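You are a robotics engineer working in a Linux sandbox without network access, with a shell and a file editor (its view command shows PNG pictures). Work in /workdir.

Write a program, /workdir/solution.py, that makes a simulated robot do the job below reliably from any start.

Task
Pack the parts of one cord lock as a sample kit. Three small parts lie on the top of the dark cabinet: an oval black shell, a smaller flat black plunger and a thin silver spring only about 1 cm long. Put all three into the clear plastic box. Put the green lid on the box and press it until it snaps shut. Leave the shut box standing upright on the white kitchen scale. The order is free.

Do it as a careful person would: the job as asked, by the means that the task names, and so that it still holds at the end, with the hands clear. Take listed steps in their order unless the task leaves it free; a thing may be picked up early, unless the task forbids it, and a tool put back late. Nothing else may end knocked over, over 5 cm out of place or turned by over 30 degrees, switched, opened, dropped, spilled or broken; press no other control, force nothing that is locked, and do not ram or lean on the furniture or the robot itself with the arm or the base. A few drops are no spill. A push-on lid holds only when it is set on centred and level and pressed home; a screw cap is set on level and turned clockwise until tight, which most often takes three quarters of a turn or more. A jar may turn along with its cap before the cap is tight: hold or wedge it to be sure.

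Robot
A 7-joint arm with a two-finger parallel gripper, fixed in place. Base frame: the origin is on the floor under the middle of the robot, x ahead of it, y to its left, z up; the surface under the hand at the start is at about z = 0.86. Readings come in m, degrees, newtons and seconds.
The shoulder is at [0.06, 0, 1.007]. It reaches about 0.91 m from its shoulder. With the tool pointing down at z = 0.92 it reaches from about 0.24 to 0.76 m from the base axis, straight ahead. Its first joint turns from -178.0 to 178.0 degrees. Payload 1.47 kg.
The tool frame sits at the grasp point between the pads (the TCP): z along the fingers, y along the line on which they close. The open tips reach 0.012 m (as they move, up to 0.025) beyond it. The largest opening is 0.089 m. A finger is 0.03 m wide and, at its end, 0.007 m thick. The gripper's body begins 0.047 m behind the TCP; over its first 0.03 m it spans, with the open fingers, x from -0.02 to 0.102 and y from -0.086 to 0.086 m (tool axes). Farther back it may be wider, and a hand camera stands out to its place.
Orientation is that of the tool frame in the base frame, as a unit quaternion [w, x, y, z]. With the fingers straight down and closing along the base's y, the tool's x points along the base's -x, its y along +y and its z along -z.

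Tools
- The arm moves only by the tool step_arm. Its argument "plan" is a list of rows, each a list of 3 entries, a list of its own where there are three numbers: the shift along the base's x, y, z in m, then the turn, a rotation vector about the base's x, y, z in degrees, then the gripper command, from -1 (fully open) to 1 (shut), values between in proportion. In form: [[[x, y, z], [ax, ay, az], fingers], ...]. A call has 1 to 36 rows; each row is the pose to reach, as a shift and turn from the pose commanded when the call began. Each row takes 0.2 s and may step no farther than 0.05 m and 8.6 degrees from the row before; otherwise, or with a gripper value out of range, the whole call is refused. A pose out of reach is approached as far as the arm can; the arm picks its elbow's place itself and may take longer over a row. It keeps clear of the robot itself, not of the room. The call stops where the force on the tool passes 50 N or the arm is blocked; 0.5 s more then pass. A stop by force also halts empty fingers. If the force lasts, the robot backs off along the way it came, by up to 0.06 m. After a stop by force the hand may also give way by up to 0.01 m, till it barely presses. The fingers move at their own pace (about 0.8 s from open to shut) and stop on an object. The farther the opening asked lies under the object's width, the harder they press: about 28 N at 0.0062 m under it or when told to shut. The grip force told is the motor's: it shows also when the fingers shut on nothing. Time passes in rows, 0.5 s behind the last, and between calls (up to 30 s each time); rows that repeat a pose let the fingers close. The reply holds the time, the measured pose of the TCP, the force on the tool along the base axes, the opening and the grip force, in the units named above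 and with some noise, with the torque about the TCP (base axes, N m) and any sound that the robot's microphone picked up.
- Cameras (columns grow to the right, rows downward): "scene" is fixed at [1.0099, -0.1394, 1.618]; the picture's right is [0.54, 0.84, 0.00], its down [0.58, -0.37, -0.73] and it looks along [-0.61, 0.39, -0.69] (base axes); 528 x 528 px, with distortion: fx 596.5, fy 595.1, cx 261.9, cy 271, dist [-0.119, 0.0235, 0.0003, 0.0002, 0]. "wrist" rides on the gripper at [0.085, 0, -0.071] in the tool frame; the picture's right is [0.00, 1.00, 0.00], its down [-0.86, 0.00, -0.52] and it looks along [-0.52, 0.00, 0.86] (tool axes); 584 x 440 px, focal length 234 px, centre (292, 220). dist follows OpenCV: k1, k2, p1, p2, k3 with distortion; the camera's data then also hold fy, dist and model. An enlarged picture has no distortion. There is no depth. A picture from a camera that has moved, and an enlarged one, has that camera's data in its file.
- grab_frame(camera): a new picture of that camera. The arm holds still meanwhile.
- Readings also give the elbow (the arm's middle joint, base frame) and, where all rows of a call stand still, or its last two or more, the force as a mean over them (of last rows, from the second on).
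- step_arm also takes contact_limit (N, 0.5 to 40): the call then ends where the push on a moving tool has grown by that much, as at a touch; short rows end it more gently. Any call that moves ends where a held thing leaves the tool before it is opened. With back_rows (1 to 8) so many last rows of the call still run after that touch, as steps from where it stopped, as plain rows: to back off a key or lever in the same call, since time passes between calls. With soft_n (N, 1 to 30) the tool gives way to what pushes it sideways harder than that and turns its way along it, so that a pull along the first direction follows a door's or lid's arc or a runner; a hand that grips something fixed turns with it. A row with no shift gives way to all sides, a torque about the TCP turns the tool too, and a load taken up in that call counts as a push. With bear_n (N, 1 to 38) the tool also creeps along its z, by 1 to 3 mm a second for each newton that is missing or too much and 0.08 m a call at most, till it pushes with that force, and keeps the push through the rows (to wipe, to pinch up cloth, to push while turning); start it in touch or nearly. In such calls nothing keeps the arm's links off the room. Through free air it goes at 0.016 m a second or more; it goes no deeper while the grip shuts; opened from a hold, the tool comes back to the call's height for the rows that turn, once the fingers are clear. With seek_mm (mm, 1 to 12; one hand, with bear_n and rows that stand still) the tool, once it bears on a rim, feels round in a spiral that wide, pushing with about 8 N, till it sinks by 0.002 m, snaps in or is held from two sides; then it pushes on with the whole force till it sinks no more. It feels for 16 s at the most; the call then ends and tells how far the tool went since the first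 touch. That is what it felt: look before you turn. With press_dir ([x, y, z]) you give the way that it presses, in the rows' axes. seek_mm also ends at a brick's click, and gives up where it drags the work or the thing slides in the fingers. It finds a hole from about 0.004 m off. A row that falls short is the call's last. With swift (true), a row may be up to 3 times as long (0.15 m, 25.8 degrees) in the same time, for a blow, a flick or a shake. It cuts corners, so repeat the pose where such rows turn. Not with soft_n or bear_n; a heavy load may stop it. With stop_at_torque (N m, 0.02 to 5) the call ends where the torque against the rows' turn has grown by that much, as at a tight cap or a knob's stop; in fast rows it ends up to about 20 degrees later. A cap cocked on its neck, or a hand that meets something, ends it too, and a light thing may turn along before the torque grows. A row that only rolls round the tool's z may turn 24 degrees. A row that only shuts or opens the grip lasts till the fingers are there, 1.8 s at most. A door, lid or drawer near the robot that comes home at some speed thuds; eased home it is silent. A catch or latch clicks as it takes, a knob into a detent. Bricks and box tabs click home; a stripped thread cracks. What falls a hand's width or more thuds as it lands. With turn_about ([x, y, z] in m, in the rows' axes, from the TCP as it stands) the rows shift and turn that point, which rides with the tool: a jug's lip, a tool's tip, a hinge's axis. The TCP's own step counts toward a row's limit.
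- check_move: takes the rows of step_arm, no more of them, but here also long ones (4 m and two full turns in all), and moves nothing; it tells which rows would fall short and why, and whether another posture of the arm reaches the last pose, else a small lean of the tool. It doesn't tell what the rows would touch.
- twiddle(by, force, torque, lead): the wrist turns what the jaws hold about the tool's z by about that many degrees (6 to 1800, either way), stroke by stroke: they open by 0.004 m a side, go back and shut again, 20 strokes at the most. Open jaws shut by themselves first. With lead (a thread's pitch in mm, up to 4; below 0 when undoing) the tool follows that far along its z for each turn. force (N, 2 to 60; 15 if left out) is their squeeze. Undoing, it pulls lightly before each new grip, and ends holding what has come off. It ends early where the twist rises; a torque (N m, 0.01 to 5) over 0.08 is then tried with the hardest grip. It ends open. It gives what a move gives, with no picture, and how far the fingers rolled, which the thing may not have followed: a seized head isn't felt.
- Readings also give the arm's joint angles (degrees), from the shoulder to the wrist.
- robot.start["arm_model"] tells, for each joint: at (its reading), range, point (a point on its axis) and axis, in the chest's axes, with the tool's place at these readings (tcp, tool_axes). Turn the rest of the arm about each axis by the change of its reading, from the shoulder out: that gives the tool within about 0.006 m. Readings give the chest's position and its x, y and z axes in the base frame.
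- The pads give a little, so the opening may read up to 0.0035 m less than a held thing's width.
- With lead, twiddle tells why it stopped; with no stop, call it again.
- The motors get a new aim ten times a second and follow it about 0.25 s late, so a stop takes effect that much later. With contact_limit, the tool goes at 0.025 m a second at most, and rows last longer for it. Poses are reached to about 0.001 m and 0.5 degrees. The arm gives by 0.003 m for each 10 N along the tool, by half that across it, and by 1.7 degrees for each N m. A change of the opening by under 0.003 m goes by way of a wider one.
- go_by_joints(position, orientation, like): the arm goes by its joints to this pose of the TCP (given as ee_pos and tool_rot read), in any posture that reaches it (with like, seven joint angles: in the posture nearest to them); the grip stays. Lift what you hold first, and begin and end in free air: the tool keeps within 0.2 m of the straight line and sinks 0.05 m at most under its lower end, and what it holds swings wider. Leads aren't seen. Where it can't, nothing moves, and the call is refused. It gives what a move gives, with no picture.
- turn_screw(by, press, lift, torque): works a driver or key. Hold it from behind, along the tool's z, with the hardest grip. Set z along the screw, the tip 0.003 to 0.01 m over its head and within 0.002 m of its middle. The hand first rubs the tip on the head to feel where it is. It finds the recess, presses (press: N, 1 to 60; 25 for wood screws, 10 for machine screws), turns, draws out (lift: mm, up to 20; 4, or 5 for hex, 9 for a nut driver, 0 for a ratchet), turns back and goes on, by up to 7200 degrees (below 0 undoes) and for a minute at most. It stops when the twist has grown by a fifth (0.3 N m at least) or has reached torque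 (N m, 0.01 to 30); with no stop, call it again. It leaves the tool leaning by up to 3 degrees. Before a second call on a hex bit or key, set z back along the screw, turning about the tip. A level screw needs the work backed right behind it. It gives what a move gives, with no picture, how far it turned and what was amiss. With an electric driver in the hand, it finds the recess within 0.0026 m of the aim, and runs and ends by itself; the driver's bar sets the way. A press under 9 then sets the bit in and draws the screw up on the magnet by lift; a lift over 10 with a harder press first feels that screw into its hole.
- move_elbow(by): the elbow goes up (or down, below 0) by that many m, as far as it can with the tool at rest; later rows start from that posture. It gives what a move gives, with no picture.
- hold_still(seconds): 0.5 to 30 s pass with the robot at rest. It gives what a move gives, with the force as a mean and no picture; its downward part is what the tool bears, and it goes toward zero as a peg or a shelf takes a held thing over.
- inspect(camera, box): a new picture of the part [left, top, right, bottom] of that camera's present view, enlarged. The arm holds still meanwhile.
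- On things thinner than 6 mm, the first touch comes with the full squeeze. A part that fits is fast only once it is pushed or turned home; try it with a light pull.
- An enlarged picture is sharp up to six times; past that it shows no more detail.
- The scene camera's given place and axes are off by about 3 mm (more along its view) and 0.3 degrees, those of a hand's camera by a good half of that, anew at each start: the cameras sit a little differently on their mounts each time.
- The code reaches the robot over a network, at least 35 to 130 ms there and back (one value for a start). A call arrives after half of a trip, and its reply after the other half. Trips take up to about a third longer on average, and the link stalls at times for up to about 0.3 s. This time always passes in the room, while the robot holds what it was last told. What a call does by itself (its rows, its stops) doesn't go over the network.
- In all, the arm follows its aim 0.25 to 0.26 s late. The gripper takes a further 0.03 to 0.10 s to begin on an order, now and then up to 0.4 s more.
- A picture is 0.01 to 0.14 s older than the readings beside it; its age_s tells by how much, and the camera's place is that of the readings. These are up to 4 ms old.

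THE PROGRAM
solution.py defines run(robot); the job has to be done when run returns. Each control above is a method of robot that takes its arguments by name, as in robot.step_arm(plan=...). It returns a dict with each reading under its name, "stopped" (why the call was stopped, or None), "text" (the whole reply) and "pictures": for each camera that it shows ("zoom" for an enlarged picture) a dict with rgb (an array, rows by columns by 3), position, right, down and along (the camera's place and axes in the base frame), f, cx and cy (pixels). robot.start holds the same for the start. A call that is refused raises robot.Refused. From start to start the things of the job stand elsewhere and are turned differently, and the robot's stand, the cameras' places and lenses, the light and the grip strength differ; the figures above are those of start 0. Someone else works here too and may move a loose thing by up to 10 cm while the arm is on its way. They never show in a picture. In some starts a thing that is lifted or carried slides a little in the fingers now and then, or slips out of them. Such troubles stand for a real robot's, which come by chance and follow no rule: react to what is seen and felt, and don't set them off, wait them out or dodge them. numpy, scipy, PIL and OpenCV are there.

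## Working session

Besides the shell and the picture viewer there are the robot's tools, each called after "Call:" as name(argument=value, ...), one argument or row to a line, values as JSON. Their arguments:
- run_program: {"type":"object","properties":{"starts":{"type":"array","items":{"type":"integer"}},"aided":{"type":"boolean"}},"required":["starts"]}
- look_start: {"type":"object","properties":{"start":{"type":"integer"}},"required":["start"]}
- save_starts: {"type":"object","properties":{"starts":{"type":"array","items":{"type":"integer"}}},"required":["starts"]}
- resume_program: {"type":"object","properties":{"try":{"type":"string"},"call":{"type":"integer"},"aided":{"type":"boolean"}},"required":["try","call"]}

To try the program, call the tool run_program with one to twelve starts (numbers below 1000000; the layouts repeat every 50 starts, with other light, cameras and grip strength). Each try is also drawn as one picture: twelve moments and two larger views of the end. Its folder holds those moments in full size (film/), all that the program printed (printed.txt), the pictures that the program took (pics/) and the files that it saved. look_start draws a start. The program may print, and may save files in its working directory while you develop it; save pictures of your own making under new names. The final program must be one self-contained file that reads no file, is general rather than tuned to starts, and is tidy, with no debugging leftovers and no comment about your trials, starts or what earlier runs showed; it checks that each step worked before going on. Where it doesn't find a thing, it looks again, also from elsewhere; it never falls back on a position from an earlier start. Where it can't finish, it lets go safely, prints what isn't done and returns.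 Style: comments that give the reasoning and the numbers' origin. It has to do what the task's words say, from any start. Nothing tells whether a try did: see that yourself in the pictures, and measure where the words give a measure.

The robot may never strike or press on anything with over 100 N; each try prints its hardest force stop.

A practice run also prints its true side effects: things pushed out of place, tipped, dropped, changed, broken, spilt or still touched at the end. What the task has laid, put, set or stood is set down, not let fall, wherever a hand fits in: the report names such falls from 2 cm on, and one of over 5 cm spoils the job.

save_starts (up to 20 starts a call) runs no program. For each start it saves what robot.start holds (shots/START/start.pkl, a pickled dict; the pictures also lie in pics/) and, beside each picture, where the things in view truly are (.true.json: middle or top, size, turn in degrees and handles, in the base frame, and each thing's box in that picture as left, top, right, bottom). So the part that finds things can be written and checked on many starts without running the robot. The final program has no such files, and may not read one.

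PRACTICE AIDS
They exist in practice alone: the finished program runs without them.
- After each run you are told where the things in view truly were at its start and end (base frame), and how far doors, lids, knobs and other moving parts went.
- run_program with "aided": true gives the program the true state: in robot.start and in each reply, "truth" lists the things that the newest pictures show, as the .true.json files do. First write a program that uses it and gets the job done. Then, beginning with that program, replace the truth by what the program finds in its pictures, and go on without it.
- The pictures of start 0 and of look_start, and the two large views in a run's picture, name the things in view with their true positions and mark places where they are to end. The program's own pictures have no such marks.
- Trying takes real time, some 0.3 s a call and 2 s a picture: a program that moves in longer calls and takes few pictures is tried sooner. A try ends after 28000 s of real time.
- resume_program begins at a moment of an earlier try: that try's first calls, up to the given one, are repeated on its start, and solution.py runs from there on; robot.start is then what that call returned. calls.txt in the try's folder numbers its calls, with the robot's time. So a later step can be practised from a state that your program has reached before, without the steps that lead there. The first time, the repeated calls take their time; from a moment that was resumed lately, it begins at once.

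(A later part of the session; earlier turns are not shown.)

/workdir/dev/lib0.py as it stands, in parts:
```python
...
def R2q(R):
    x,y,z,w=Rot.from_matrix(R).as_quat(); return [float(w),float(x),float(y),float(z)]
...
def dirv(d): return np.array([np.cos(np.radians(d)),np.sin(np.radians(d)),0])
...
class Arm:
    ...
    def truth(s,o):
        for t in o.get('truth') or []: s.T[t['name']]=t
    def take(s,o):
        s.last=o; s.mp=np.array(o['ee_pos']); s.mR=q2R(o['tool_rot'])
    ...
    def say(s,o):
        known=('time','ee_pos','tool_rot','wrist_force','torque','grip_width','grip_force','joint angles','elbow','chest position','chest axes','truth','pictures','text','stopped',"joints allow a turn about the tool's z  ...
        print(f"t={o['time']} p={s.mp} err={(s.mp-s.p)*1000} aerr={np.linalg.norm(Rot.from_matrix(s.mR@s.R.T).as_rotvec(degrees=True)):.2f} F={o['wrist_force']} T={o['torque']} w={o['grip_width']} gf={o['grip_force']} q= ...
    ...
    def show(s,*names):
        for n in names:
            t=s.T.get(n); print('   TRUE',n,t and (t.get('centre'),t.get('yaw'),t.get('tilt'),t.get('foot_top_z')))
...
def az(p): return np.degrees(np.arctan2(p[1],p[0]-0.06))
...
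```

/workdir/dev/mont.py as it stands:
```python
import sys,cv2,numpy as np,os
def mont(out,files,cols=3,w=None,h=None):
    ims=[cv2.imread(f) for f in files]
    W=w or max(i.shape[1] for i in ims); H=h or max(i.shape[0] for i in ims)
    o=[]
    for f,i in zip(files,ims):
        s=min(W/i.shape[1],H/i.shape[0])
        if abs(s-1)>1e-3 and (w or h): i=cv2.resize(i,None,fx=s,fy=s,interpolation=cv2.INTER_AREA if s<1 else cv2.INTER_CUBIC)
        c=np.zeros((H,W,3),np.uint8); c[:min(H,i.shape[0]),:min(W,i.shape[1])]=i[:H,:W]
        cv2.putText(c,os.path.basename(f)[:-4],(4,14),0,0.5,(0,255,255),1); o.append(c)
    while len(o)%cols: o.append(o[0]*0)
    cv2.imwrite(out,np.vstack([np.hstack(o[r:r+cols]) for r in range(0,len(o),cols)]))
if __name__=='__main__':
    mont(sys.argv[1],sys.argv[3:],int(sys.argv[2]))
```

View /workdir/dev/w0.png

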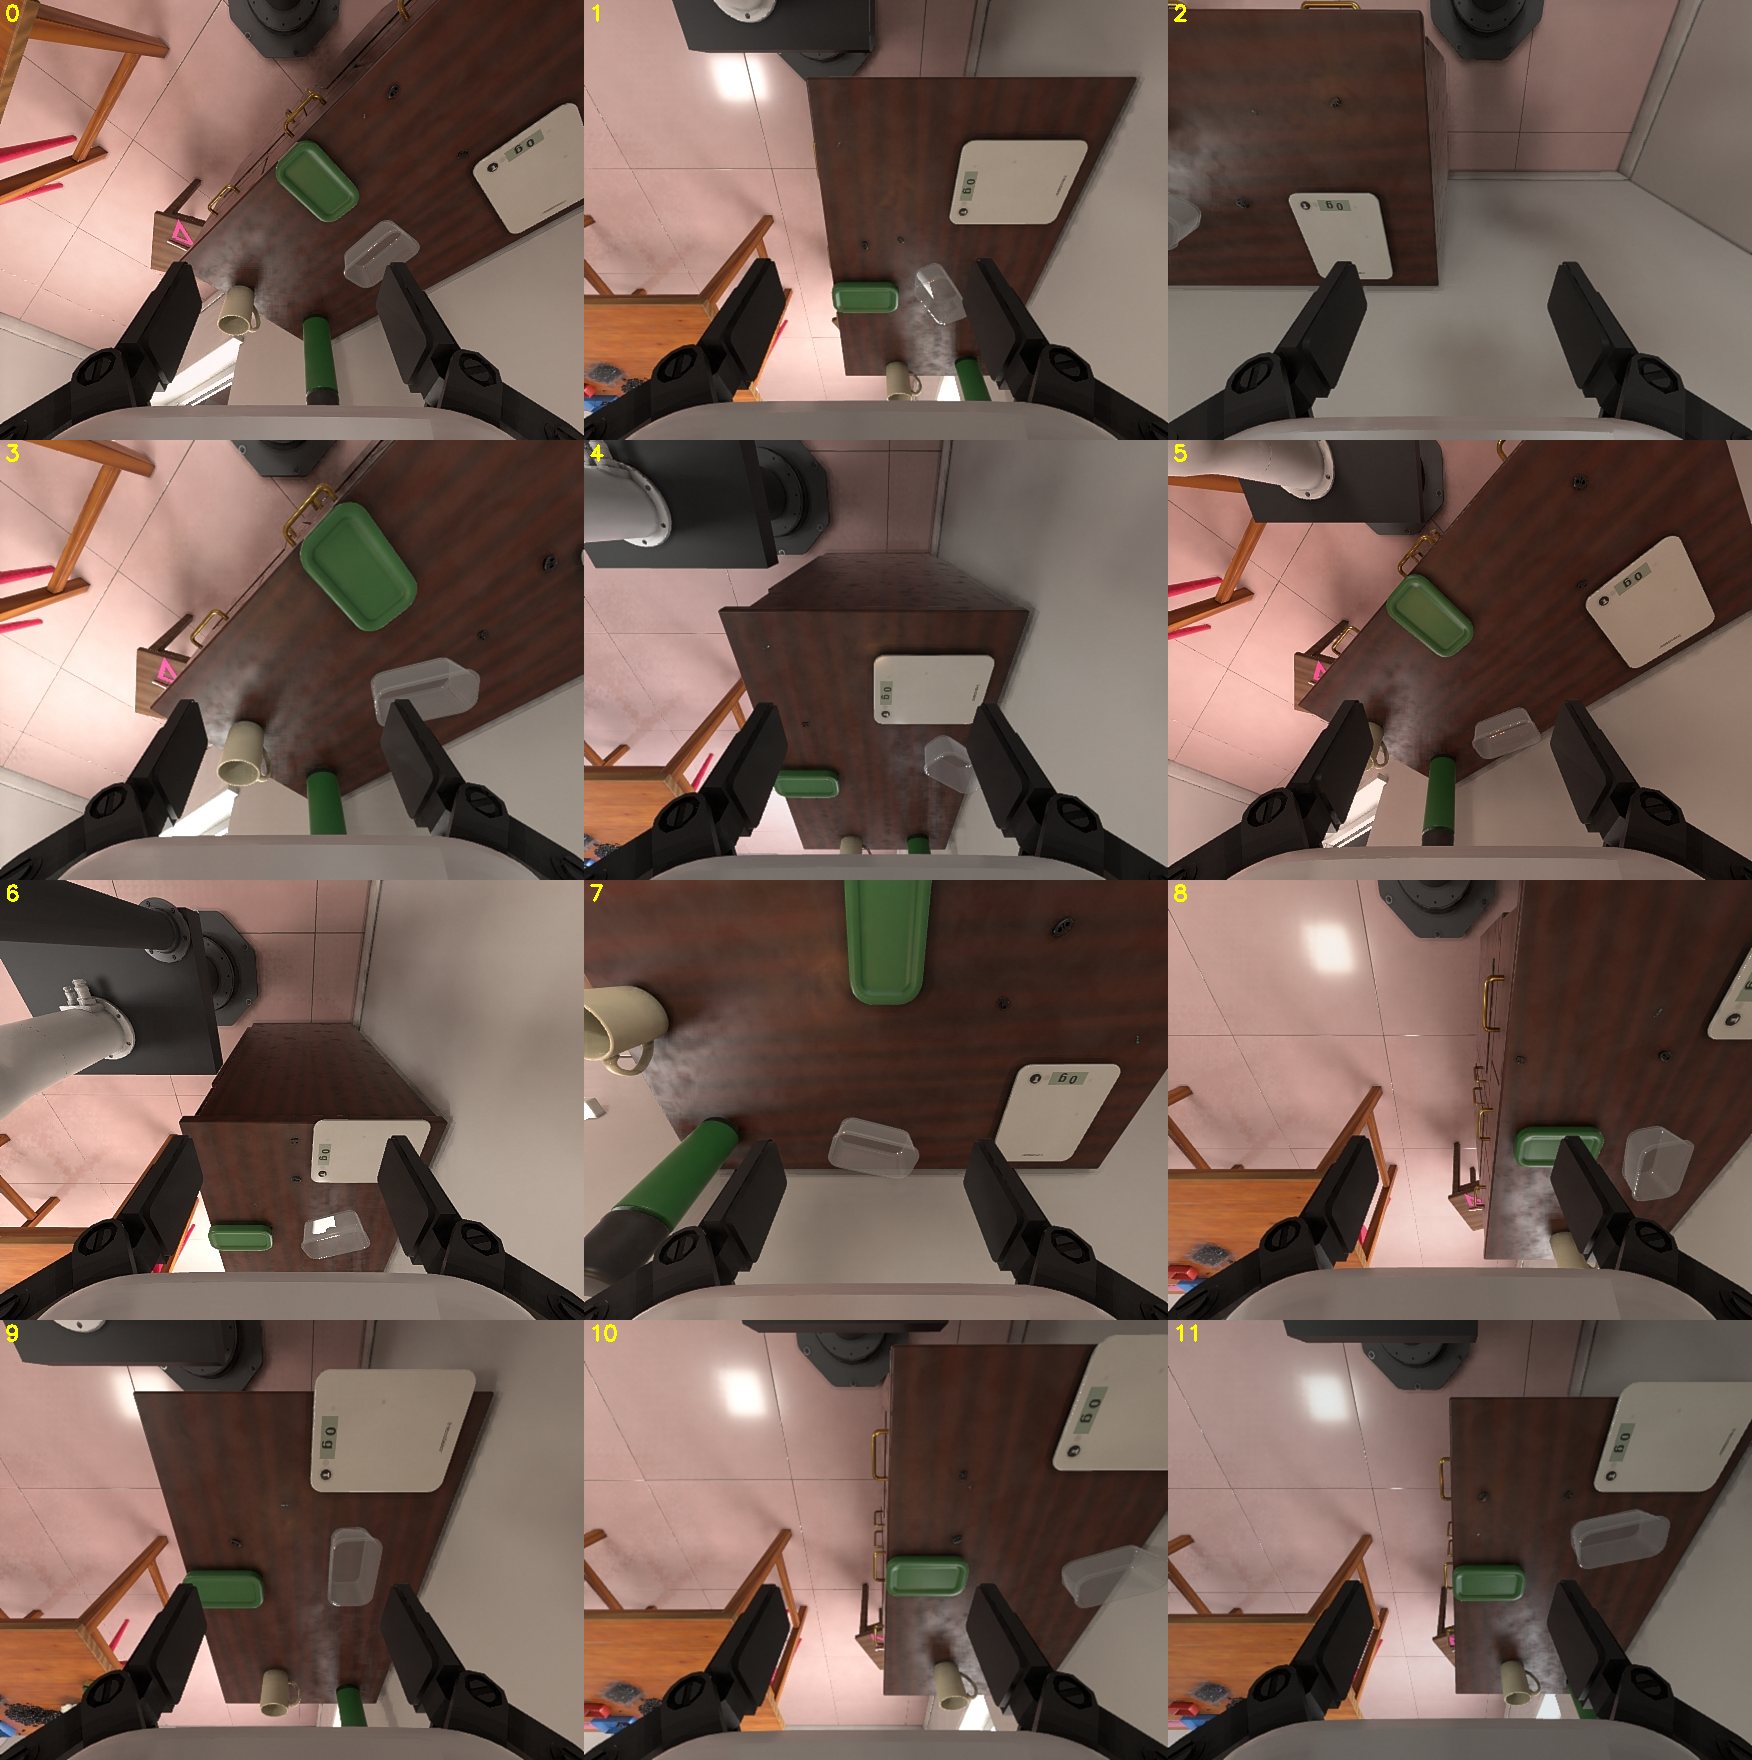

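```bash
cd /workdir; cat > dev/p0_head.py <<'E'
import cv2
import numpy as np
from scipy import ndimage, optimize
from scipy.spatial.transform import Rotation

# ------------------------------------------------------------------ robot and things
UP = np.array([0.0, 0.0, 1.0])
TABLE_Z = 0.86          # the task's figure for the cabinet top; every descent ends by touch
FULL_OPEN = 0.0885      # opening at gripper command -1
TIP = 0.025             # reach of the tips beyond the TCP at openings under 0.035
CAMERA = np.array([0.085, 0.0, -0.071])     # wrist camera in the tool frame
CAMERA_LEAN = 31.2      # it looks this many degrees towards the fingers
E
cat > dev/p1_geom.py <<'E'


class GiveUp(Exception):
    """A step failed beyond repair."""


# ------------------------------------------------------------------ geometry
def wrap(angle, period=360.0):
    return (angle + period / 2) % period - period / 2


def unit(heading):
    return np.array([np.cos(np.radians(heading)), np.sin(np.radians(heading)), 0.0])


def heading_of(vector):
    return float(np.degrees(np.arctan2(vector[1], vector[0])))


def at_height(point, z):
    return np.array([point[0], point[1], z])


def flat_distance(a, b):
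    return float(np.hypot(a[0] - b[0], a[1] - b[1]))


class Pose:
    """A tool pose. With the fingers down, heading is the way to the camera (the tool's x);
    pitch then swings the fingers towards the camera's side, roll towards the tool's y."""

    def __init__(self, p, heading, pitch=0.0, roll=0.0):
        self.p, self.heading, self.pitch, self.roll = np.array(p, float), heading, pitch, roll
        down = np.column_stack([unit(heading), unit(heading - 90), -UP])
        self.R = down @ Rotation.from_euler("YX", [pitch, -roll], degrees=True).as_matrix()

    @staticmethod
    def from_reading(reply):
        w, x, y, z = reply["tool_rot"]
        matrix = np.diag([1, -1, -1]) @ Rotation.from_quat([x, y, z, w]).as_matrix()
        yaw, pitch, roll = Rotation.from_matrix(matrix).as_euler("ZYX", degrees=True)
        return Pose(reply["ee_pos"], -yaw, pitch, -roll)

    def at(self, p):
        return Pose(p, self.heading, self.pitch, self.roll)

    def shifted(self, shift):
        return self.at(self.p + shift)

    def blend(self, other, f):
        return Pose(self.p + f * (other.p - self.p), self.heading + f * (other.heading - self.heading),
                    self.pitch + f * (other.pitch - self.pitch), self.roll + f * (other.roll - self.roll))

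    def turn_to(self, other):
        return Rotation.from_matrix(other.R @ self.R.T).as_rotvec(degrees=True)

    def world(self, points):
        return self.p + np.asarray(points) @ self.R.T

    def local(self, points):
        return (np.asarray(points) - self.p) @ self.R


class View:
    """One picture with its camera."""

    def __init__(self, picture):
        self.rgb = np.ascontiguousarray(picture["rgb"])
        self.height, self.width = self.rgb.shape[:2]
        self.position = np.array(picture["position"], float)
        self.axes = np.array([picture["right"], picture["down"], picture["along"]], float)
        self.f, self.fy = picture["f"], picture.get("fy", picture["f"])
        self.cx, self.cy = picture["cx"], picture["cy"]
        self.dist = picture.get("dist")

    def project(self, points):
        """Pixel of each point; far outside the picture for points behind the camera."""
        q = (np.asarray(points) - self.position) @ self.axes.T
        depth = np.maximum(q[..., 2], 1e-3)
        x, y = q[..., 0] / depth, q[..., 1] / depth
        if self.dist is not None:
            k1, k2, p1, p2, k3 = self.dist
            r2 = np.minimum(x * x + y * y, 1.0)     # the polynomial folds back outside the field of view
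            k = 1 + r2 * (k1 + r2 * (k2 + r2 * k3))
            x, y = (x * k + 2 * p1 * x * y + p2 * (r2 + 2 * x * x),
                    y * k + 2 * p2 * x * y + p1 * (r2 + 2 * y * y))
        return self.f * x + self.cx, self.fy * y + self.cy
E
cat > dev/collect.py <<'E'
import json
def run(robot):
    a=Arm(robot); S=a.T['kitchen scale pan']; sc=np.array(S['top']); sx=dirv(S['yaw']); sy=dirv(S['yaw']+90)
    C=sc+0.15*sx-0.15*sy; th=az(C); r=min(np.hypot(C[0]-0.06,C[1])+0.05,0.62)
    pose=Pose([0,0,0],th,22); cam=np.array([0.06,0,1.32])+r*dirv(th)
    p=cam-pose.R@CAMERA
    x=a.R[:,0]; t0=np.degrees(np.arctan2(x[1],x[0])); ref=az(a.p)-a.last['joint angles'][6]; t0=ref+wrap(t0-ref)
    P0=Pose(a.p,t0); P1=Pose(p,th,22); n=int(max(abs(th-t0)+10,np.linalg.norm(p-a.p)/0.045*8)/8)+1
    rows=[[(P0.blend(P1,i/n).p-P0.p).tolist(),P0.turn_to(P0.blend(P1,i/n)).tolist(),1] for i in range(1,n+1)]
    o=robot.step_arm(plan=rows+rows[-1:]*2); a.take(o); a.p=P1.p; a.R=P1.R; a.g=1; a.say(o)
    a.truth(robot.grab_frame(camera='wrist'))
    for j in range(3):
        for i in range(3):
            u=292+(i-1)*150; v=60+j*112
            a.truth(robot.inspect(camera='wrist',box=[u-80,v-60,u+80,v+60]))
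    json.dump(a.T,open('truth.json','w'))
    a.show('small spring')
E
cat dev/p0_head.py dev/p1_geom.py dev/lib0.py dev/collect.py > solution.py; python3 -c "
exec(open('solution.py').read())
p=Pose([0,0,0],30,20,10); print(p.R); q=Pose.from_reading({'tool_rot':R2q(p.R),'ee_pos':[0,0,0]}); print(q.heading,q.pitch,q.roll); print(Pose([0,0,0],180).R,Pose([0,0,0],0,20).R,Pose([0,0,0],0,0,20).R)"
```

```text
[[ 0.8138  0.441   0.3785]
 [ 0.4698 -0.8826  0.018 ]
 [ 0.342   0.1632 -0.9254]]
30.000000000000004 19.99999999999999 9.999999999999998
[[-1.  0.  0.]
 [ 0.  1.  0.]
 [ 0.  0. -1.]] [[ 0.9397  0.      0.342 ]
 [ 0.     -1.      0.    ]
 [ 0.342   0.     -0.9397]] [[ 1.      0.      0.    ]
 [ 0.     -0.9397 -0.342 ]
 [ 0.      0.342  -0.9397]]
```

Call:
run_program(
  starts=[1,2,3,4,5,7,8,9,10,12,16,19],
  aided=true,
)

```text
start 1: the program ran to its end; ended at 6 s after 11 calls; force stops 0; side effects: none; picture: runs/010_start1/film.png
truly, at the start (base frame, m): cord lock shell middle [0.538, 0.202, 0.863], turned 9.0 degrees; spare lidded box middle [0.664, 0.385, 0.89], turned 32.0 degrees; cord lock plunger middle [0.524, 0.283, 0.862], turned -142.0 degrees; kitchen scale pan top [0.387, 0.508, 0.878], turned 0.0 degrees; kitchen scale tare button middle [0.442, 0.404, 0.879], slid to -0.0 (shut 0.0, open 0.002); kitchen scale middle [0.387, 0.49, 0.869], turned 0.0 degrees
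truly, at the end (base frame, m): cord lock shell middle [0.538, 0.202, 0.863], turned 9.0 degrees; spare lidded box middle [0.664, 0.385, 0.89], turned 32.0 degrees; cord lock plunger middle [0.524, 0.283, 0.862], turned -142.0 degrees; kitchen scale pan top [0.387, 0.508, 0.878], turned 0.0 degrees; kitchen scale tare button middle [0.442, 0.404, 0.879], slid to -0.0 (shut 0.0, open 0.002); kitchen scale middle [0.387, 0.49, 0.869], turned 0.0 degrees; lid middle [0.697, 0.2, 0.878], turned 90.0 degrees
truly, parts that move: kitchen scale tare button slides from 0 (shut) to 2 (open) mm: -0 at the start, -0 to -0 on the way, -0 at the end
t=5.0 p=[0.5154 0.3407 1.2218] err=[ 1.2851 -0.1242 -0.5284] aerr=0.18 F=[0.3, -0.2, 0.2] T=[-0.01, 0.0, 0.01] w=0.0002 gf=20.9 q=[36.0, 5.2, 0.8, 76.2, 0.1, 76.6, -0.2] stop= {'mean force': [0.12, 0.38, 0.14]}
   TRUE small spring None

start 2: the program ran to its end; ended at 6 s after 11 calls; force stops 0; side effects: none; picture: runs/010_start2/film.png
truly, at the start (base frame, m): cord lock shell middle [0.509, -0.535, 0.863], turned -139.0 degrees; spare lidded box middle [0.505, -0.7, 0.89], turned 53.0 degrees; cord lock plunger middle [0.328, -0.303, 0.862], turned -61.0 degrees; kitchen scale pan top [0.608, -0.346, 0.878], turned -90.0 degrees
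truly, at the end (base frame, m): cord lock shell middle [0.509, -0.535, 0.863], turned -139.0 degrees; spare lidded box middle [0.505, -0.7, 0.89], turned 53.0 degrees; cord lock plunger middle [0.328, -0.303, 0.862], turned -61.0 degrees; kitchen scale pan top [0.608, -0.346, 0.878], turned -90.0 degrees; kitchen scale tare button middle [0.504, -0.401, 0.879], slid to -0.0 (shut 0.0, open 0.002); kitchen scale middle [0.59, -0.346, 0.869], turned -90.0 degrees; lid middle [0.3, -0.656, 0.878], turned 0.0 degrees
truly, parts that move: kitchen scale tare button slides from 0 (shut) to 2 (open) mm: -0 at the start, -0 to -0 on the way, -0 at the end
t=4.6 p=[ 0.4152 -0.4435  1.2232] err=[-0.1463 -0.6564  0.8716] aerr=0.08 F=[0.0, -0.1, 0.5] T=[0.0, -0.02, -0.01] w=0.0 gf=22.5 q=[-104.2, 9.5, 60.7, 75.8, -10.8, 77.6, 6.1] stop= {'mean force': [0.09, -0.2, 0.43]}
   TRUE small spring ([0.342, -0.439, 0.861], 135.0, 0, [0.86, 0.863])

start 3: the program ran to its end; ended at 5 s after 11 calls; force stops 0; side effects: none; picture: runs/010_start3/film.png
truly, at the start (base frame, m): cord lock shell middle [0.428, 0.394, 0.863], turned 27.0 degrees; spare lidded box middle [0.633, 0.252, 0.89], turned 107.0 degrees; cord lock plunger middle [0.54, 0.348, 0.862], turned -131.0 degrees; kitchen scale pan top [0.439, 0.562, 0.878], turned -45.0 degrees; lid middle [0.441, 0.125, 0.878], turned 45.0 degrees; mug middle [0.786, -0.053, 0.907], turned 45.0 degrees; middle cabinet drawer middle [0.497, 0.186, 0.735], slid to 0.0 (shut 0.0, open 0.32)
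truly, at the end (base frame, m): cord lock shell middle [0.428, 0.394, 0.863], turned 27.0 degrees; spare lidded box middle [0.633, 0.252, 0.89], turned 107.0 degrees; cord lock plunger middle [0.54, 0.348, 0.862], turned -131.0 degrees; kitchen scale pan top [0.439, 0.562, 0.878], turned -45.0 degrees; kitchen scale tare button middle [0.405, 0.45, 0.879], slid to -0.0 (shut 0.0, open 0.002); kitchen scale middle [0.427, 0.549, 0.869], turned -45.0 degrees; lid middle [0.441, 0.125, 0.878], turned 45.0 degrees
truly, parts that move: middle cabinet drawer slides from 0 (shut) to 320 (open) mm: 0 at the start, 0 to 0 on the way, 0 at the end; kitchen scale tare button slides from 0 (shut) to 2 (open) mm: -0 at the start, -0 to -0 on the way, -0 at the end
t=4.8 p=[0.4376 0.3475 1.2217] err=[ 0.2265 -0.8665 -0.6284] aerr=0.27 F=[0.6, -0.1, -0.3] T=[0.0, 0.02, 0.0] w=0.0 gf=22.8 q=[80.4, -7.8, -33.9, 89.3, -5.5, 75.2, 3.6] stop= {'mean force': [0.08, 0.2, 0.11]}
   TRUE small spring ([0.218, 0.397, 0.861], 80.0, 0, [0.86, 0.863])

start 4: the program ran to its end; ended at 6 s after 11 calls; force stops 0; side effects: none; picture: runs/010_start4/film.png
truly, at the start (base frame, m): cord lock shell middle [0.765, 0.264, 0.863], turned 152.0 degrees; spare lidded box middle [0.573, 0.622, 0.89], turned 51.0 degrees; cord lock plunger middle [0.475, 0.275, 0.862], turned -81.0 degrees; kitchen scale pan top [0.371, 0.558, 0.878], turned 0.0 degrees; kitchen scale middle [0.371, 0.54, 0.869], turned 0.0 degrees; kitchen scale tare button middle [0.426, 0.454, 0.879], slid to -0.0 (shut 0.0, open 0.002)
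truly, at the end (base frame, m): cord lock shell middle [0.765, 0.264, 0.863], turned 152.0 degrees; spare lidded box middle [0.573, 0.622, 0.89], turned 51.0 degrees; cord lock plunger middle [0.475, 0.275, 0.862], turned -81.0 degrees; kitchen scale pan top [0.371, 0.558, 0.878], turned 0.0 degrees; kitchen scale tare button middle [0.426, 0.454, 0.879], slid to -0.0 (shut 0.0, open 0.002); kitchen scale middle [0.371, 0.54, 0.869], turned 0.0 degrees; lid middle [0.681, 0.25, 0.878], turned 90.0 degrees
truly, parts that move: kitchen scale tare button slides from 0 (shut) to 2 (open) mm: -0 at the start, -0 to -0 on the way, -0 at the end
t=4.8 p=[0.4855 0.3767 1.2221] err=[ 0.3179  0.4    -0.2284] aerr=0.20 F=[0.2, 0.1, -0.1] T=[0.02, 0.04, 0.0] w=0.0 gf=18.2 q=[54.3, 5.2, -14.1, 76.3, 1.9, 76.6, -1.0] stop= {'mean force': [0.38, 0.21, 0.05]}
   TRUE small spring None

start 5: the program ran to its end; ended at 6 s after 11 calls; force stops 0; side effects: none; picture: runs/010_start5/film.png
truly, at the start (base frame, m): cord lock shell middle [0.108, 0.481, 0.863], turned -97.0 degrees; spare lidded box middle [0.626, 0.412, 0.89], turned -61.0 degrees; cord lock plunger middle [0.261, 0.527, 0.862], turned -73.0 degrees; kitchen scale pan top [0.322, 0.679, 0.878], turned -45.0 degrees; lid middle [0.323, 0.242, 0.878], turned 45.0 degrees
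truly, at the end (base frame, m): cord lock shell middle [0.108, 0.481, 0.863], turned -97.0 degrees; spare lidded box middle [0.626, 0.412, 0.89], turned -61.0 degrees; cord lock plunger middle [0.261, 0.527, 0.862], turned -73.0 degrees; kitchen scale pan top [0.322, 0.679, 0.878], turned -45.0 degrees; kitchen scale tare button middle [0.287, 0.567, 0.879], slid to -0.0 (shut 0.0, open 0.002); kitchen scale middle [0.309, 0.667, 0.869], turned -45.0 degrees; lid middle [0.323, 0.242, 0.878], turned 45.0 degrees
truly, parts that move: kitchen scale tare button slides from 0 (shut) to 2 (open) mm: -0 at the start, -0 to -0 on the way, -0 at the end
t=4.4 p=[0.3205 0.4653 1.2223] err=[-0.4167  0.3624 -0.0284] aerr=0.13 F=[0.8, -0.2, 0.3] T=[0.01, 0.0, 0.03] w=0.0 gf=22.3 q=[49.6, -2.5, 10.8, 85.2, 0.6, 75.2, -0.3] stop= {'mean force': [0.11, -0.01, -0.22]}
   TRUE small spring ([0.036, 0.551, 0.861], 121.0, 0, [0.86, 0.863])

start 7: the program ran to its end; ended at 7 s after 11 calls; force stops 0; side effects: none; picture: runs/010_start7/film.png
truly, at the start (base frame, m): cord lock shell middle [0.346, 0.122, 0.863], turned -53.0 degrees; spare lidded box middle [0.695, -0.122, 0.89], turned 72.0 degrees; cord lock plunger middle [0.438, 0.073, 0.862], turned -126.0 degrees; kitchen scale pan top [0.658, 0.207, 0.878], turned -90.0 degrees; lid middle [0.35, -0.103, 0.878], turned 0.0 degrees; flask cup middle [0.68, -0.43, 1.092], turned 0.0 degrees; kitchen scale tare button middle [0.554, 0.152, 0.879], slid to -0.0 (shut 0.0, open 0.002); vacuum flask middle [0.68, -0.43, 0.986], turned 0.0 degrees; middle cabinet drawer middle [0.432, -0.07, 0.735], slid to 0.0 (shut 0.0, open 0.32); mug middle [0.468, -0.473, 0.907], turned 0.0 degrees
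truly, at the end (base frame, m): cord lock shell middle [0.346, 0.122, 0.863], turned -53.0 degrees; spare lidded box middle [0.695, -0.122, 0.89], turned 72.0 degrees; cord lock plunger middle [0.438, 0.073, 0.862], turned -126.0 degrees; kitchen scale pan top [0.658, 0.207, 0.878], turned -90.0 degrees; kitchen scale tare button middle [0.554, 0.152, 0.879], slid to -0.0 (shut 0.0, open 0.002); kitchen scale middle [0.64, 0.207, 0.869], turned -90.0 degrees; lid middle [0.35, -0.103, 0.878], turned 0.0 degrees
truly, parts that move: kitchen scale tare button slides from 0 (shut) to 2 (open) mm: -0 at the start, -0 to -0 on the way, -0 at the end; middle cabinet drawer slides from 0 (shut) to 320 (open) mm: 0 at the start, 0 to 0 on the way, 0 at the end
t=6.0 p=[0.5063 0.0575 1.2234] err=[0.4959 0.7794 1.0716] aerr=0.13 F=[-1.1, 0.5, 0.0] T=[0.0, 0.01, 0.0] w=0.0 gf=21.9 q=[-22.7, -20.3, 22.4, 100.5, 10.6, 76.4, -7.9] stop= {'mean force': [-0.1, 0.31, -0.02]}
   TRUE small spring ([0.494, 0.306, 0.861], 115.0, 0, [0.86, 0.863])

start 8: the program ran to its end; ended at 5 s after 11 calls; force stops 0; side effects: none; picture: runs/010_start8/film.png
truly, at the start (base frame, m): cord lock shell middle [0.437, 0.432, 0.863], turned 57.0 degrees; spare lidded box middle [0.659, 0.484, 0.89], turned 14.0 degrees; cord lock plunger middle [0.445, 0.193, 0.862], turned -106.0 degrees; kitchen scale pan top [0.32, 0.597, 0.878], turned 0.0 degrees; lid middle [0.63, 0.289, 0.878], turned 90.0 degrees
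truly, at the end (base frame, m): cord lock shell middle [0.437, 0.432, 0.863], turned 57.0 degrees; spare lidded box middle [0.659, 0.484, 0.89], turned 14.0 degrees; cord lock plunger middle [0.445, 0.193, 0.862], turned -106.0 degrees; kitchen scale pan top [0.32, 0.597, 0.878], turned 0.0 degrees; kitchen scale tare button middle [0.375, 0.493, 0.879], slid to -0.0 (shut 0.0, open 0.002); kitchen scale middle [0.32, 0.579, 0.869], turned 0.0 degrees; lid middle [0.63, 0.289, 0.878], turned 90.0 degrees
truly, parts that move: kitchen scale tare button slides from 0 (shut) to 2 (open) mm: -0 at the start, -0 to -0 on the way, -0 at the end
t=4.6 p=[0.4441 0.4174 1.2229] err=[ 0.3056 -1.0295  0.5716] aerr=0.11 F=[0.4, 0.3, -0.2] T=[-0.01, 0.01, -0.01] w=0.0001 gf=19.1 q=[81.0, 6.1, -36.9, 76.3, 4.6, 76.9, -2.7] stop= {'mean force': [-0.1, -0.09, 0.32]}
   TRUE small spring ([0.369, 0.393, 0.861], -112.0, 0, [0.86, 0.863])

start 9: the program ran to its end; ended at 6 s after 11 calls; force stops 0; side effects: none; picture: runs/010_start9/film.png
truly, at the start (base frame, m): cord lock shell middle [0.465, 0.236, 0.863], turned 61.0 degrees; spare lidded box middle [0.502, 0.464, 0.89], turned -178.0 degrees; kitchen scale pan top [0.269, 0.508, 0.878], turned 0.0 degrees; kitchen scale tare button middle [0.324, 0.404, 0.879], slid to -0.0 (shut 0.0, open 0.002); kitchen scale middle [0.269, 0.49, 0.869], turned 0.0 degrees; lid middle [0.579, 0.2, 0.878], turned 90.0 degrees
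truly, at the end (base frame, m): cord lock shell middle [0.465, 0.236, 0.863], turned 61.0 degrees; spare lidded box middle [0.502, 0.464, 0.89], turned -178.0 degrees; kitchen scale pan top [0.269, 0.508, 0.878], turned 0.0 degrees; kitchen scale tare button middle [0.324, 0.404, 0.879], slid to -0.0 (shut 0.0, open 0.002); kitchen scale middle [0.269, 0.49, 0.869], turned 0.0 degrees; lid middle [0.579, 0.2, 0.878], turned 90.0 degrees
truly, parts that move: kitchen scale tare button slides from 0 (shut) to 2 (open) mm: -0 at the start, -0 to -0 on the way, -0 at the end
t=4.8 p=[0.417  0.3563 1.2226] err=[-0.4326 -0.137   0.2716] aerr=0.29 F=[0.0, -0.4, 0.2] T=[0.0, 0.02, 0.0] w=0.0001 gf=22.9 q=[43.4, -8.0, 1.2, 90.9, 0.5, 75.1, -0.2] stop= {'mean force': [0.07, -0.57, -0.28]}
   TRUE small spring ([0.385, 0.335, 0.861], 1.0, 0, [0.86, 0.863])

start 10: the program ran to its end; ended at 5 s after 11 calls; force stops 0; side effects: none; picture: runs/010_start10/film.png
truly, at the start (base frame, m): cord lock shell middle [0.512, 0.255, 0.863], turned -58.0 degrees; spare lidded box middle [0.582, 0.571, 0.89], turned 112.0 degrees; cord lock plunger middle [0.385, 0.244, 0.862], turned 165.0 degrees; kitchen scale pan top [0.288, 0.508, 0.878], turned 0.0 degrees; lid middle [0.598, 0.2, 0.878], turned 90.0 degrees; kitchen scale tare button middle [0.343, 0.404, 0.879], slid to -0.0 (shut 0.0, open 0.002)
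truly, at the end (base frame, m): cord lock shell middle [0.512, 0.255, 0.863], turned -58.0 degrees; spare lidded box middle [0.582, 0.571, 0.89], turned 112.0 degrees; cord lock plunger middle [0.385, 0.244, 0.862], turned 165.0 degrees; kitchen scale pan top [0.288, 0.508, 0.878], turned 0.0 degrees; kitchen scale tare button middle [0.343, 0.404, 0.879], slid to -0.0 (shut 0.0, open 0.002); kitchen scale middle [0.288, 0.49, 0.869], turned 0.0 degrees; lid middle [0.598, 0.2, 0.878], turned 90.0 degrees
truly, parts that move: kitchen scale tare button slides from 0 (shut) to 2 (open) mm: -0 at the start, -0 to -0 on the way, -0 at the end
t=4.8 p=[0.4365 0.3557 1.2221] err=[ 0.1072 -0.7779 -0.2284] aerr=0.10 F=[0.2, 0.7, -0.5] T=[0.01, 0.01, -0.03] w=0.0 gf=20.8 q=[62.0, -5.8, -17.1, 88.6, -2.2, 74.8, 1.4] stop= {'mean force': [-0.02, 0.07, 0.08]}
   TRUE small spring ([0.404, 0.26, 0.861], -78.0, 0, [0.86, 0.863])

start 12: the program ran to its end; ended at 7 s after 11 calls; force stops 0; side effects: none; picture: runs/010_start12/film.png
truly, at the start (base frame, m): cord lock shell middle [0.492, 0.132, 0.863], turned -116.0 degrees; spare lidded box middle [0.736, 0.076, 0.89], turned 99.0 degrees; cord lock plunger middle [0.443, 0.318, 0.862], turned 69.0 degrees; kitchen scale pan top [0.658, 0.429, 0.878], turned -90.0 degrees; lid middle [0.35, 0.119, 0.878], turned 0.0 degrees; mug middle [0.468, -0.251, 0.907], turned 0.0 degrees; flask cup middle [0.68, -0.33, 1.092], turned 0.0 degrees
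truly, at the end (base frame, m): cord lock shell middle [0.492, 0.132, 0.863], turned -116.0 degrees; spare lidded box middle [0.736, 0.076, 0.89], turned 99.0 degrees; cord lock plunger middle [0.443, 0.318, 0.862], turned 69.0 degrees; kitchen scale pan top [0.658, 0.429, 0.878], turned -90.0 degrees; kitchen scale tare button middle [0.554, 0.374, 0.879], slid to -0.0 (shut 0.0, open 0.002); kitchen scale middle [0.64, 0.429, 0.869], turned -90.0 degrees; lid middle [0.35, 0.119, 0.878], turned 0.0 degrees
truly, parts that move: kitchen scale tare button slides from 0 (shut) to 2 (open) mm: -0 at the start, -0 to -0 on the way, -0 at the end
t=6.6 p=[0.5065 0.2781 1.2224] err=[0.379  0.2702 0.0716] aerr=0.08 F=[-0.5, -0.8, -0.1] T=[-0.02, -0.01, 0.02] w=0.0001 gf=22.3 q=[-48.5, -13.7, 68.4, 86.1, 16.8, 77.1, -10.7] stop= {'mean force': [0.47, 0.35, 0.48]}
   TRUE small spring ([0.486, 0.388, 0.861], 136.0, 0, [0.86, 0.863])

start 16: the program ran to its end; ended at 8 s after 11 calls; force stops 0; side effects: none; picture: runs/010_start16/film.png
truly, at the start (base frame, m): cord lock shell middle [0.387, 0.2, 0.863], turned -146.0 degrees; spare lidded box middle [0.653, 0.261, 0.89], turned -170.0 degrees; cord lock plunger middle [0.369, 0.227, 0.862], turned 12.0 degrees; kitchen scale pan top [0.432, 0.569, 0.878], turned -45.0 degrees; lid middle [0.433, 0.132, 0.878], turned 45.0 degrees
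truly, at the end (base frame, m): cord lock shell middle [0.387, 0.2, 0.863], turned -146.0 degrees; spare lidded box middle [0.653, 0.261, 0.89], turned -170.0 degrees; cord lock plunger middle [0.369, 0.227, 0.862], turned 12.0 degrees; kitchen scale pan top [0.432, 0.569, 0.878], turned -45.0 degrees; kitchen scale tare button middle [0.397, 0.457, 0.879], slid to -0.0 (shut 0.0, open 0.002); kitchen scale middle [0.419, 0.556, 0.869], turned -45.0 degrees; lid middle [0.433, 0.132, 0.878], turned 45.0 degrees
truly, parts that move: kitchen scale tare button slides from 0 (shut) to 2 (open) mm: -0 at the start, -0 to -0 on the way, -0 at the end
t=7.0 p=[0.4306 0.3555 1.2214] err=[ 0.1974  0.1644 -0.9284] aerr=0.20 F=[-0.4, 0.7, 1.0] T=[-0.01, 0.0, 0.0] w=0.0 gf=20.6 q=[-22.4, -13.0, 56.0, 89.2, 14.5, 76.2, -9.5] stop= {'mean force': [-0.12, 0.4, -0.14]}
   TRUE small spring ([0.441, 0.259, 0.861], -142.0, 0, [0.86, 0.863])

start 19: the program ran to its end; ended at 7 s after 11 calls; force stops 0; side effects: none; picture: runs/010_start19/film.png
truly, at the start (base frame, m): cord lock shell middle [0.466, -0.008, 0.863], turned -127.0 degrees; spare lidded box middle [0.695, -0.089, 0.89], turned -42.0 degrees; cord lock plunger middle [0.334, 0.342, 0.862], turned -23.0 degrees; kitchen scale pan top [0.658, 0.32, 0.878], turned -90.0 degrees; mug middle [0.468, -0.36, 0.907], turned 0.0 degrees; lid middle [0.35, 0.01, 0.878], turned 0.0 degrees; flask cup middle [0.68, -0.33, 1.092], turned 0.0 degrees; vacuum flask middle [0.68, -0.33, 0.986], turned 0.0 degrees; right cabinet drawer middle [0.432, -0.264, 0.735], slid to 0.0 (shut 0.0, open 0.32)
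truly, at the end (base frame, m): cord lock shell middle [0.466, -0.008, 0.863], turned -127.0 degrees; spare lidded box middle [0.695, -0.089, 0.89], turned -42.0 degrees; cord lock plunger middle [0.334, 0.342, 0.862], turned -23.0 degrees; kitchen scale pan top [0.658, 0.32, 0.878], turned -90.0 degrees; kitchen scale tare button middle [0.554, 0.265, 0.879], slid to -0.0 (shut 0.0, open 0.002); kitchen scale middle [0.64, 0.32, 0.869], turned -90.0 degrees; lid middle [0.35, 0.01, 0.878], turned 0.0 degrees
truly, parts that move: right cabinet drawer slides from 0 (shut) to 320 (open) mm: 0 at the start, 0 to 0 on the way, 0 at the end; kitchen scale tare button slides from 0 (shut) to 2 (open) mm: -0 at the start, -0 to -0 on the way, -0 at the end
t=6.4 p=[0.5067 0.1688 1.2222] err=[ 0.7696 -0.4147 -0.1284] aerr=0.21 F=[0.3, -0.8, -0.6] T=[0.03, -0.02, 0.01] w=0.0 gf=20.5 q=[3.3, -14.0, 14.1, 96.6, 4.7, 74.8, -3.5] stop= {'mean force': [0.01, 0.35, -0.06]}
   TRUE small spring ([0.404, 0.209, 0.861], -135.0, 0, [0.86, 0.863])
```

```bash
cd /workdir; ls runs/010_start1 runs/010_start1/pics
```

```text
runs/010_start1:
calls.txt
film
film.png
pics
printed.txt
solution.py
truth.json

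runs/010_start1/pics:
000_scene.json
000_scene.png
000_wrist.json
000_wrist.png
002_wrist.json
002_wrist.png
004_zoom.json
004_zoom.png
005_zoom.json
005_zoom.png
006_zoom.json
006_zoom.png
007_zoom.json
007_zoom.png
008_zoom.json
008_zoom.png
009_zoom.json
009_zoom.png
010_zoom.json
010_zoom.png
011_zoom.json
011_zoom.png
012_zoom.json
012_zoom.png
```

```bash
cd /workdir; python3 dev/mont.py dev/m.png 3 runs/010_start{1,2,4,5,7,9,10,12,19}/pics/002_wrist.png;  python3 dev/mont.py dev/m2.png 3 runs/010_start12/pics/*zoom.png; cat runs/010_start12/pics/004_zoom.json
```

```text
{"position": [0.5505, 0.3064, 1.3206], "right": [0.5279, -0.8493, 0.0026], "down": [-0.8386, -0.5208, 0.1598], "along": [-0.1344, -0.0865, -0.9871], "f": 854.6, "cx": 839.5, "cy": 803.0, "age_s": 0.036}[ WARN:0@0.062] global loadsave.cpp:275 findDecoder imread_('runs/010_start7/pics/002_wrist.png'): can't open/read file: check file path/integrity
[ WARN:0@0.087] global loadsave.cpp:275 findDecoder imread_('runs/010_start12/pics/002_wrist.png'): can't open/read file: check file path/integrity
[ WARN:0@0.087] global loadsave.cpp:275 findDecoder imread_('runs/010_start19/pics/002_wrist.png'): can't open/read file: check file path/integrity
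Traceback (most recent call last):
  File "/workdir/dev/mont.py", line 14, in <module>
    mont(sys.argv[1],sys.argv[3:],int(sys.argv[2]))
    ~~~~^^^^^^^^^^^^^^^^^^^^^^^^^^^^^^^^^^^^^^^^^^^
  File "/workdir/dev/mont.py", line 4, in mont
    W=w or max(i.shape[1] for i in ims); H=h or max(i.shape[0] for i in ims)
           ~~~^^^^^^^^^^^^^^^^^^^^^^^^^
  File "/workdir/dev/mont.py", line 4, in <genexpr>
    W=w or max(i.shape[1] for i in ims); H=h or max(i.shape[0] for i in ims)
               ^^^^^^^
AttributeError: 'NoneType' object has no attribute 'shape'
```

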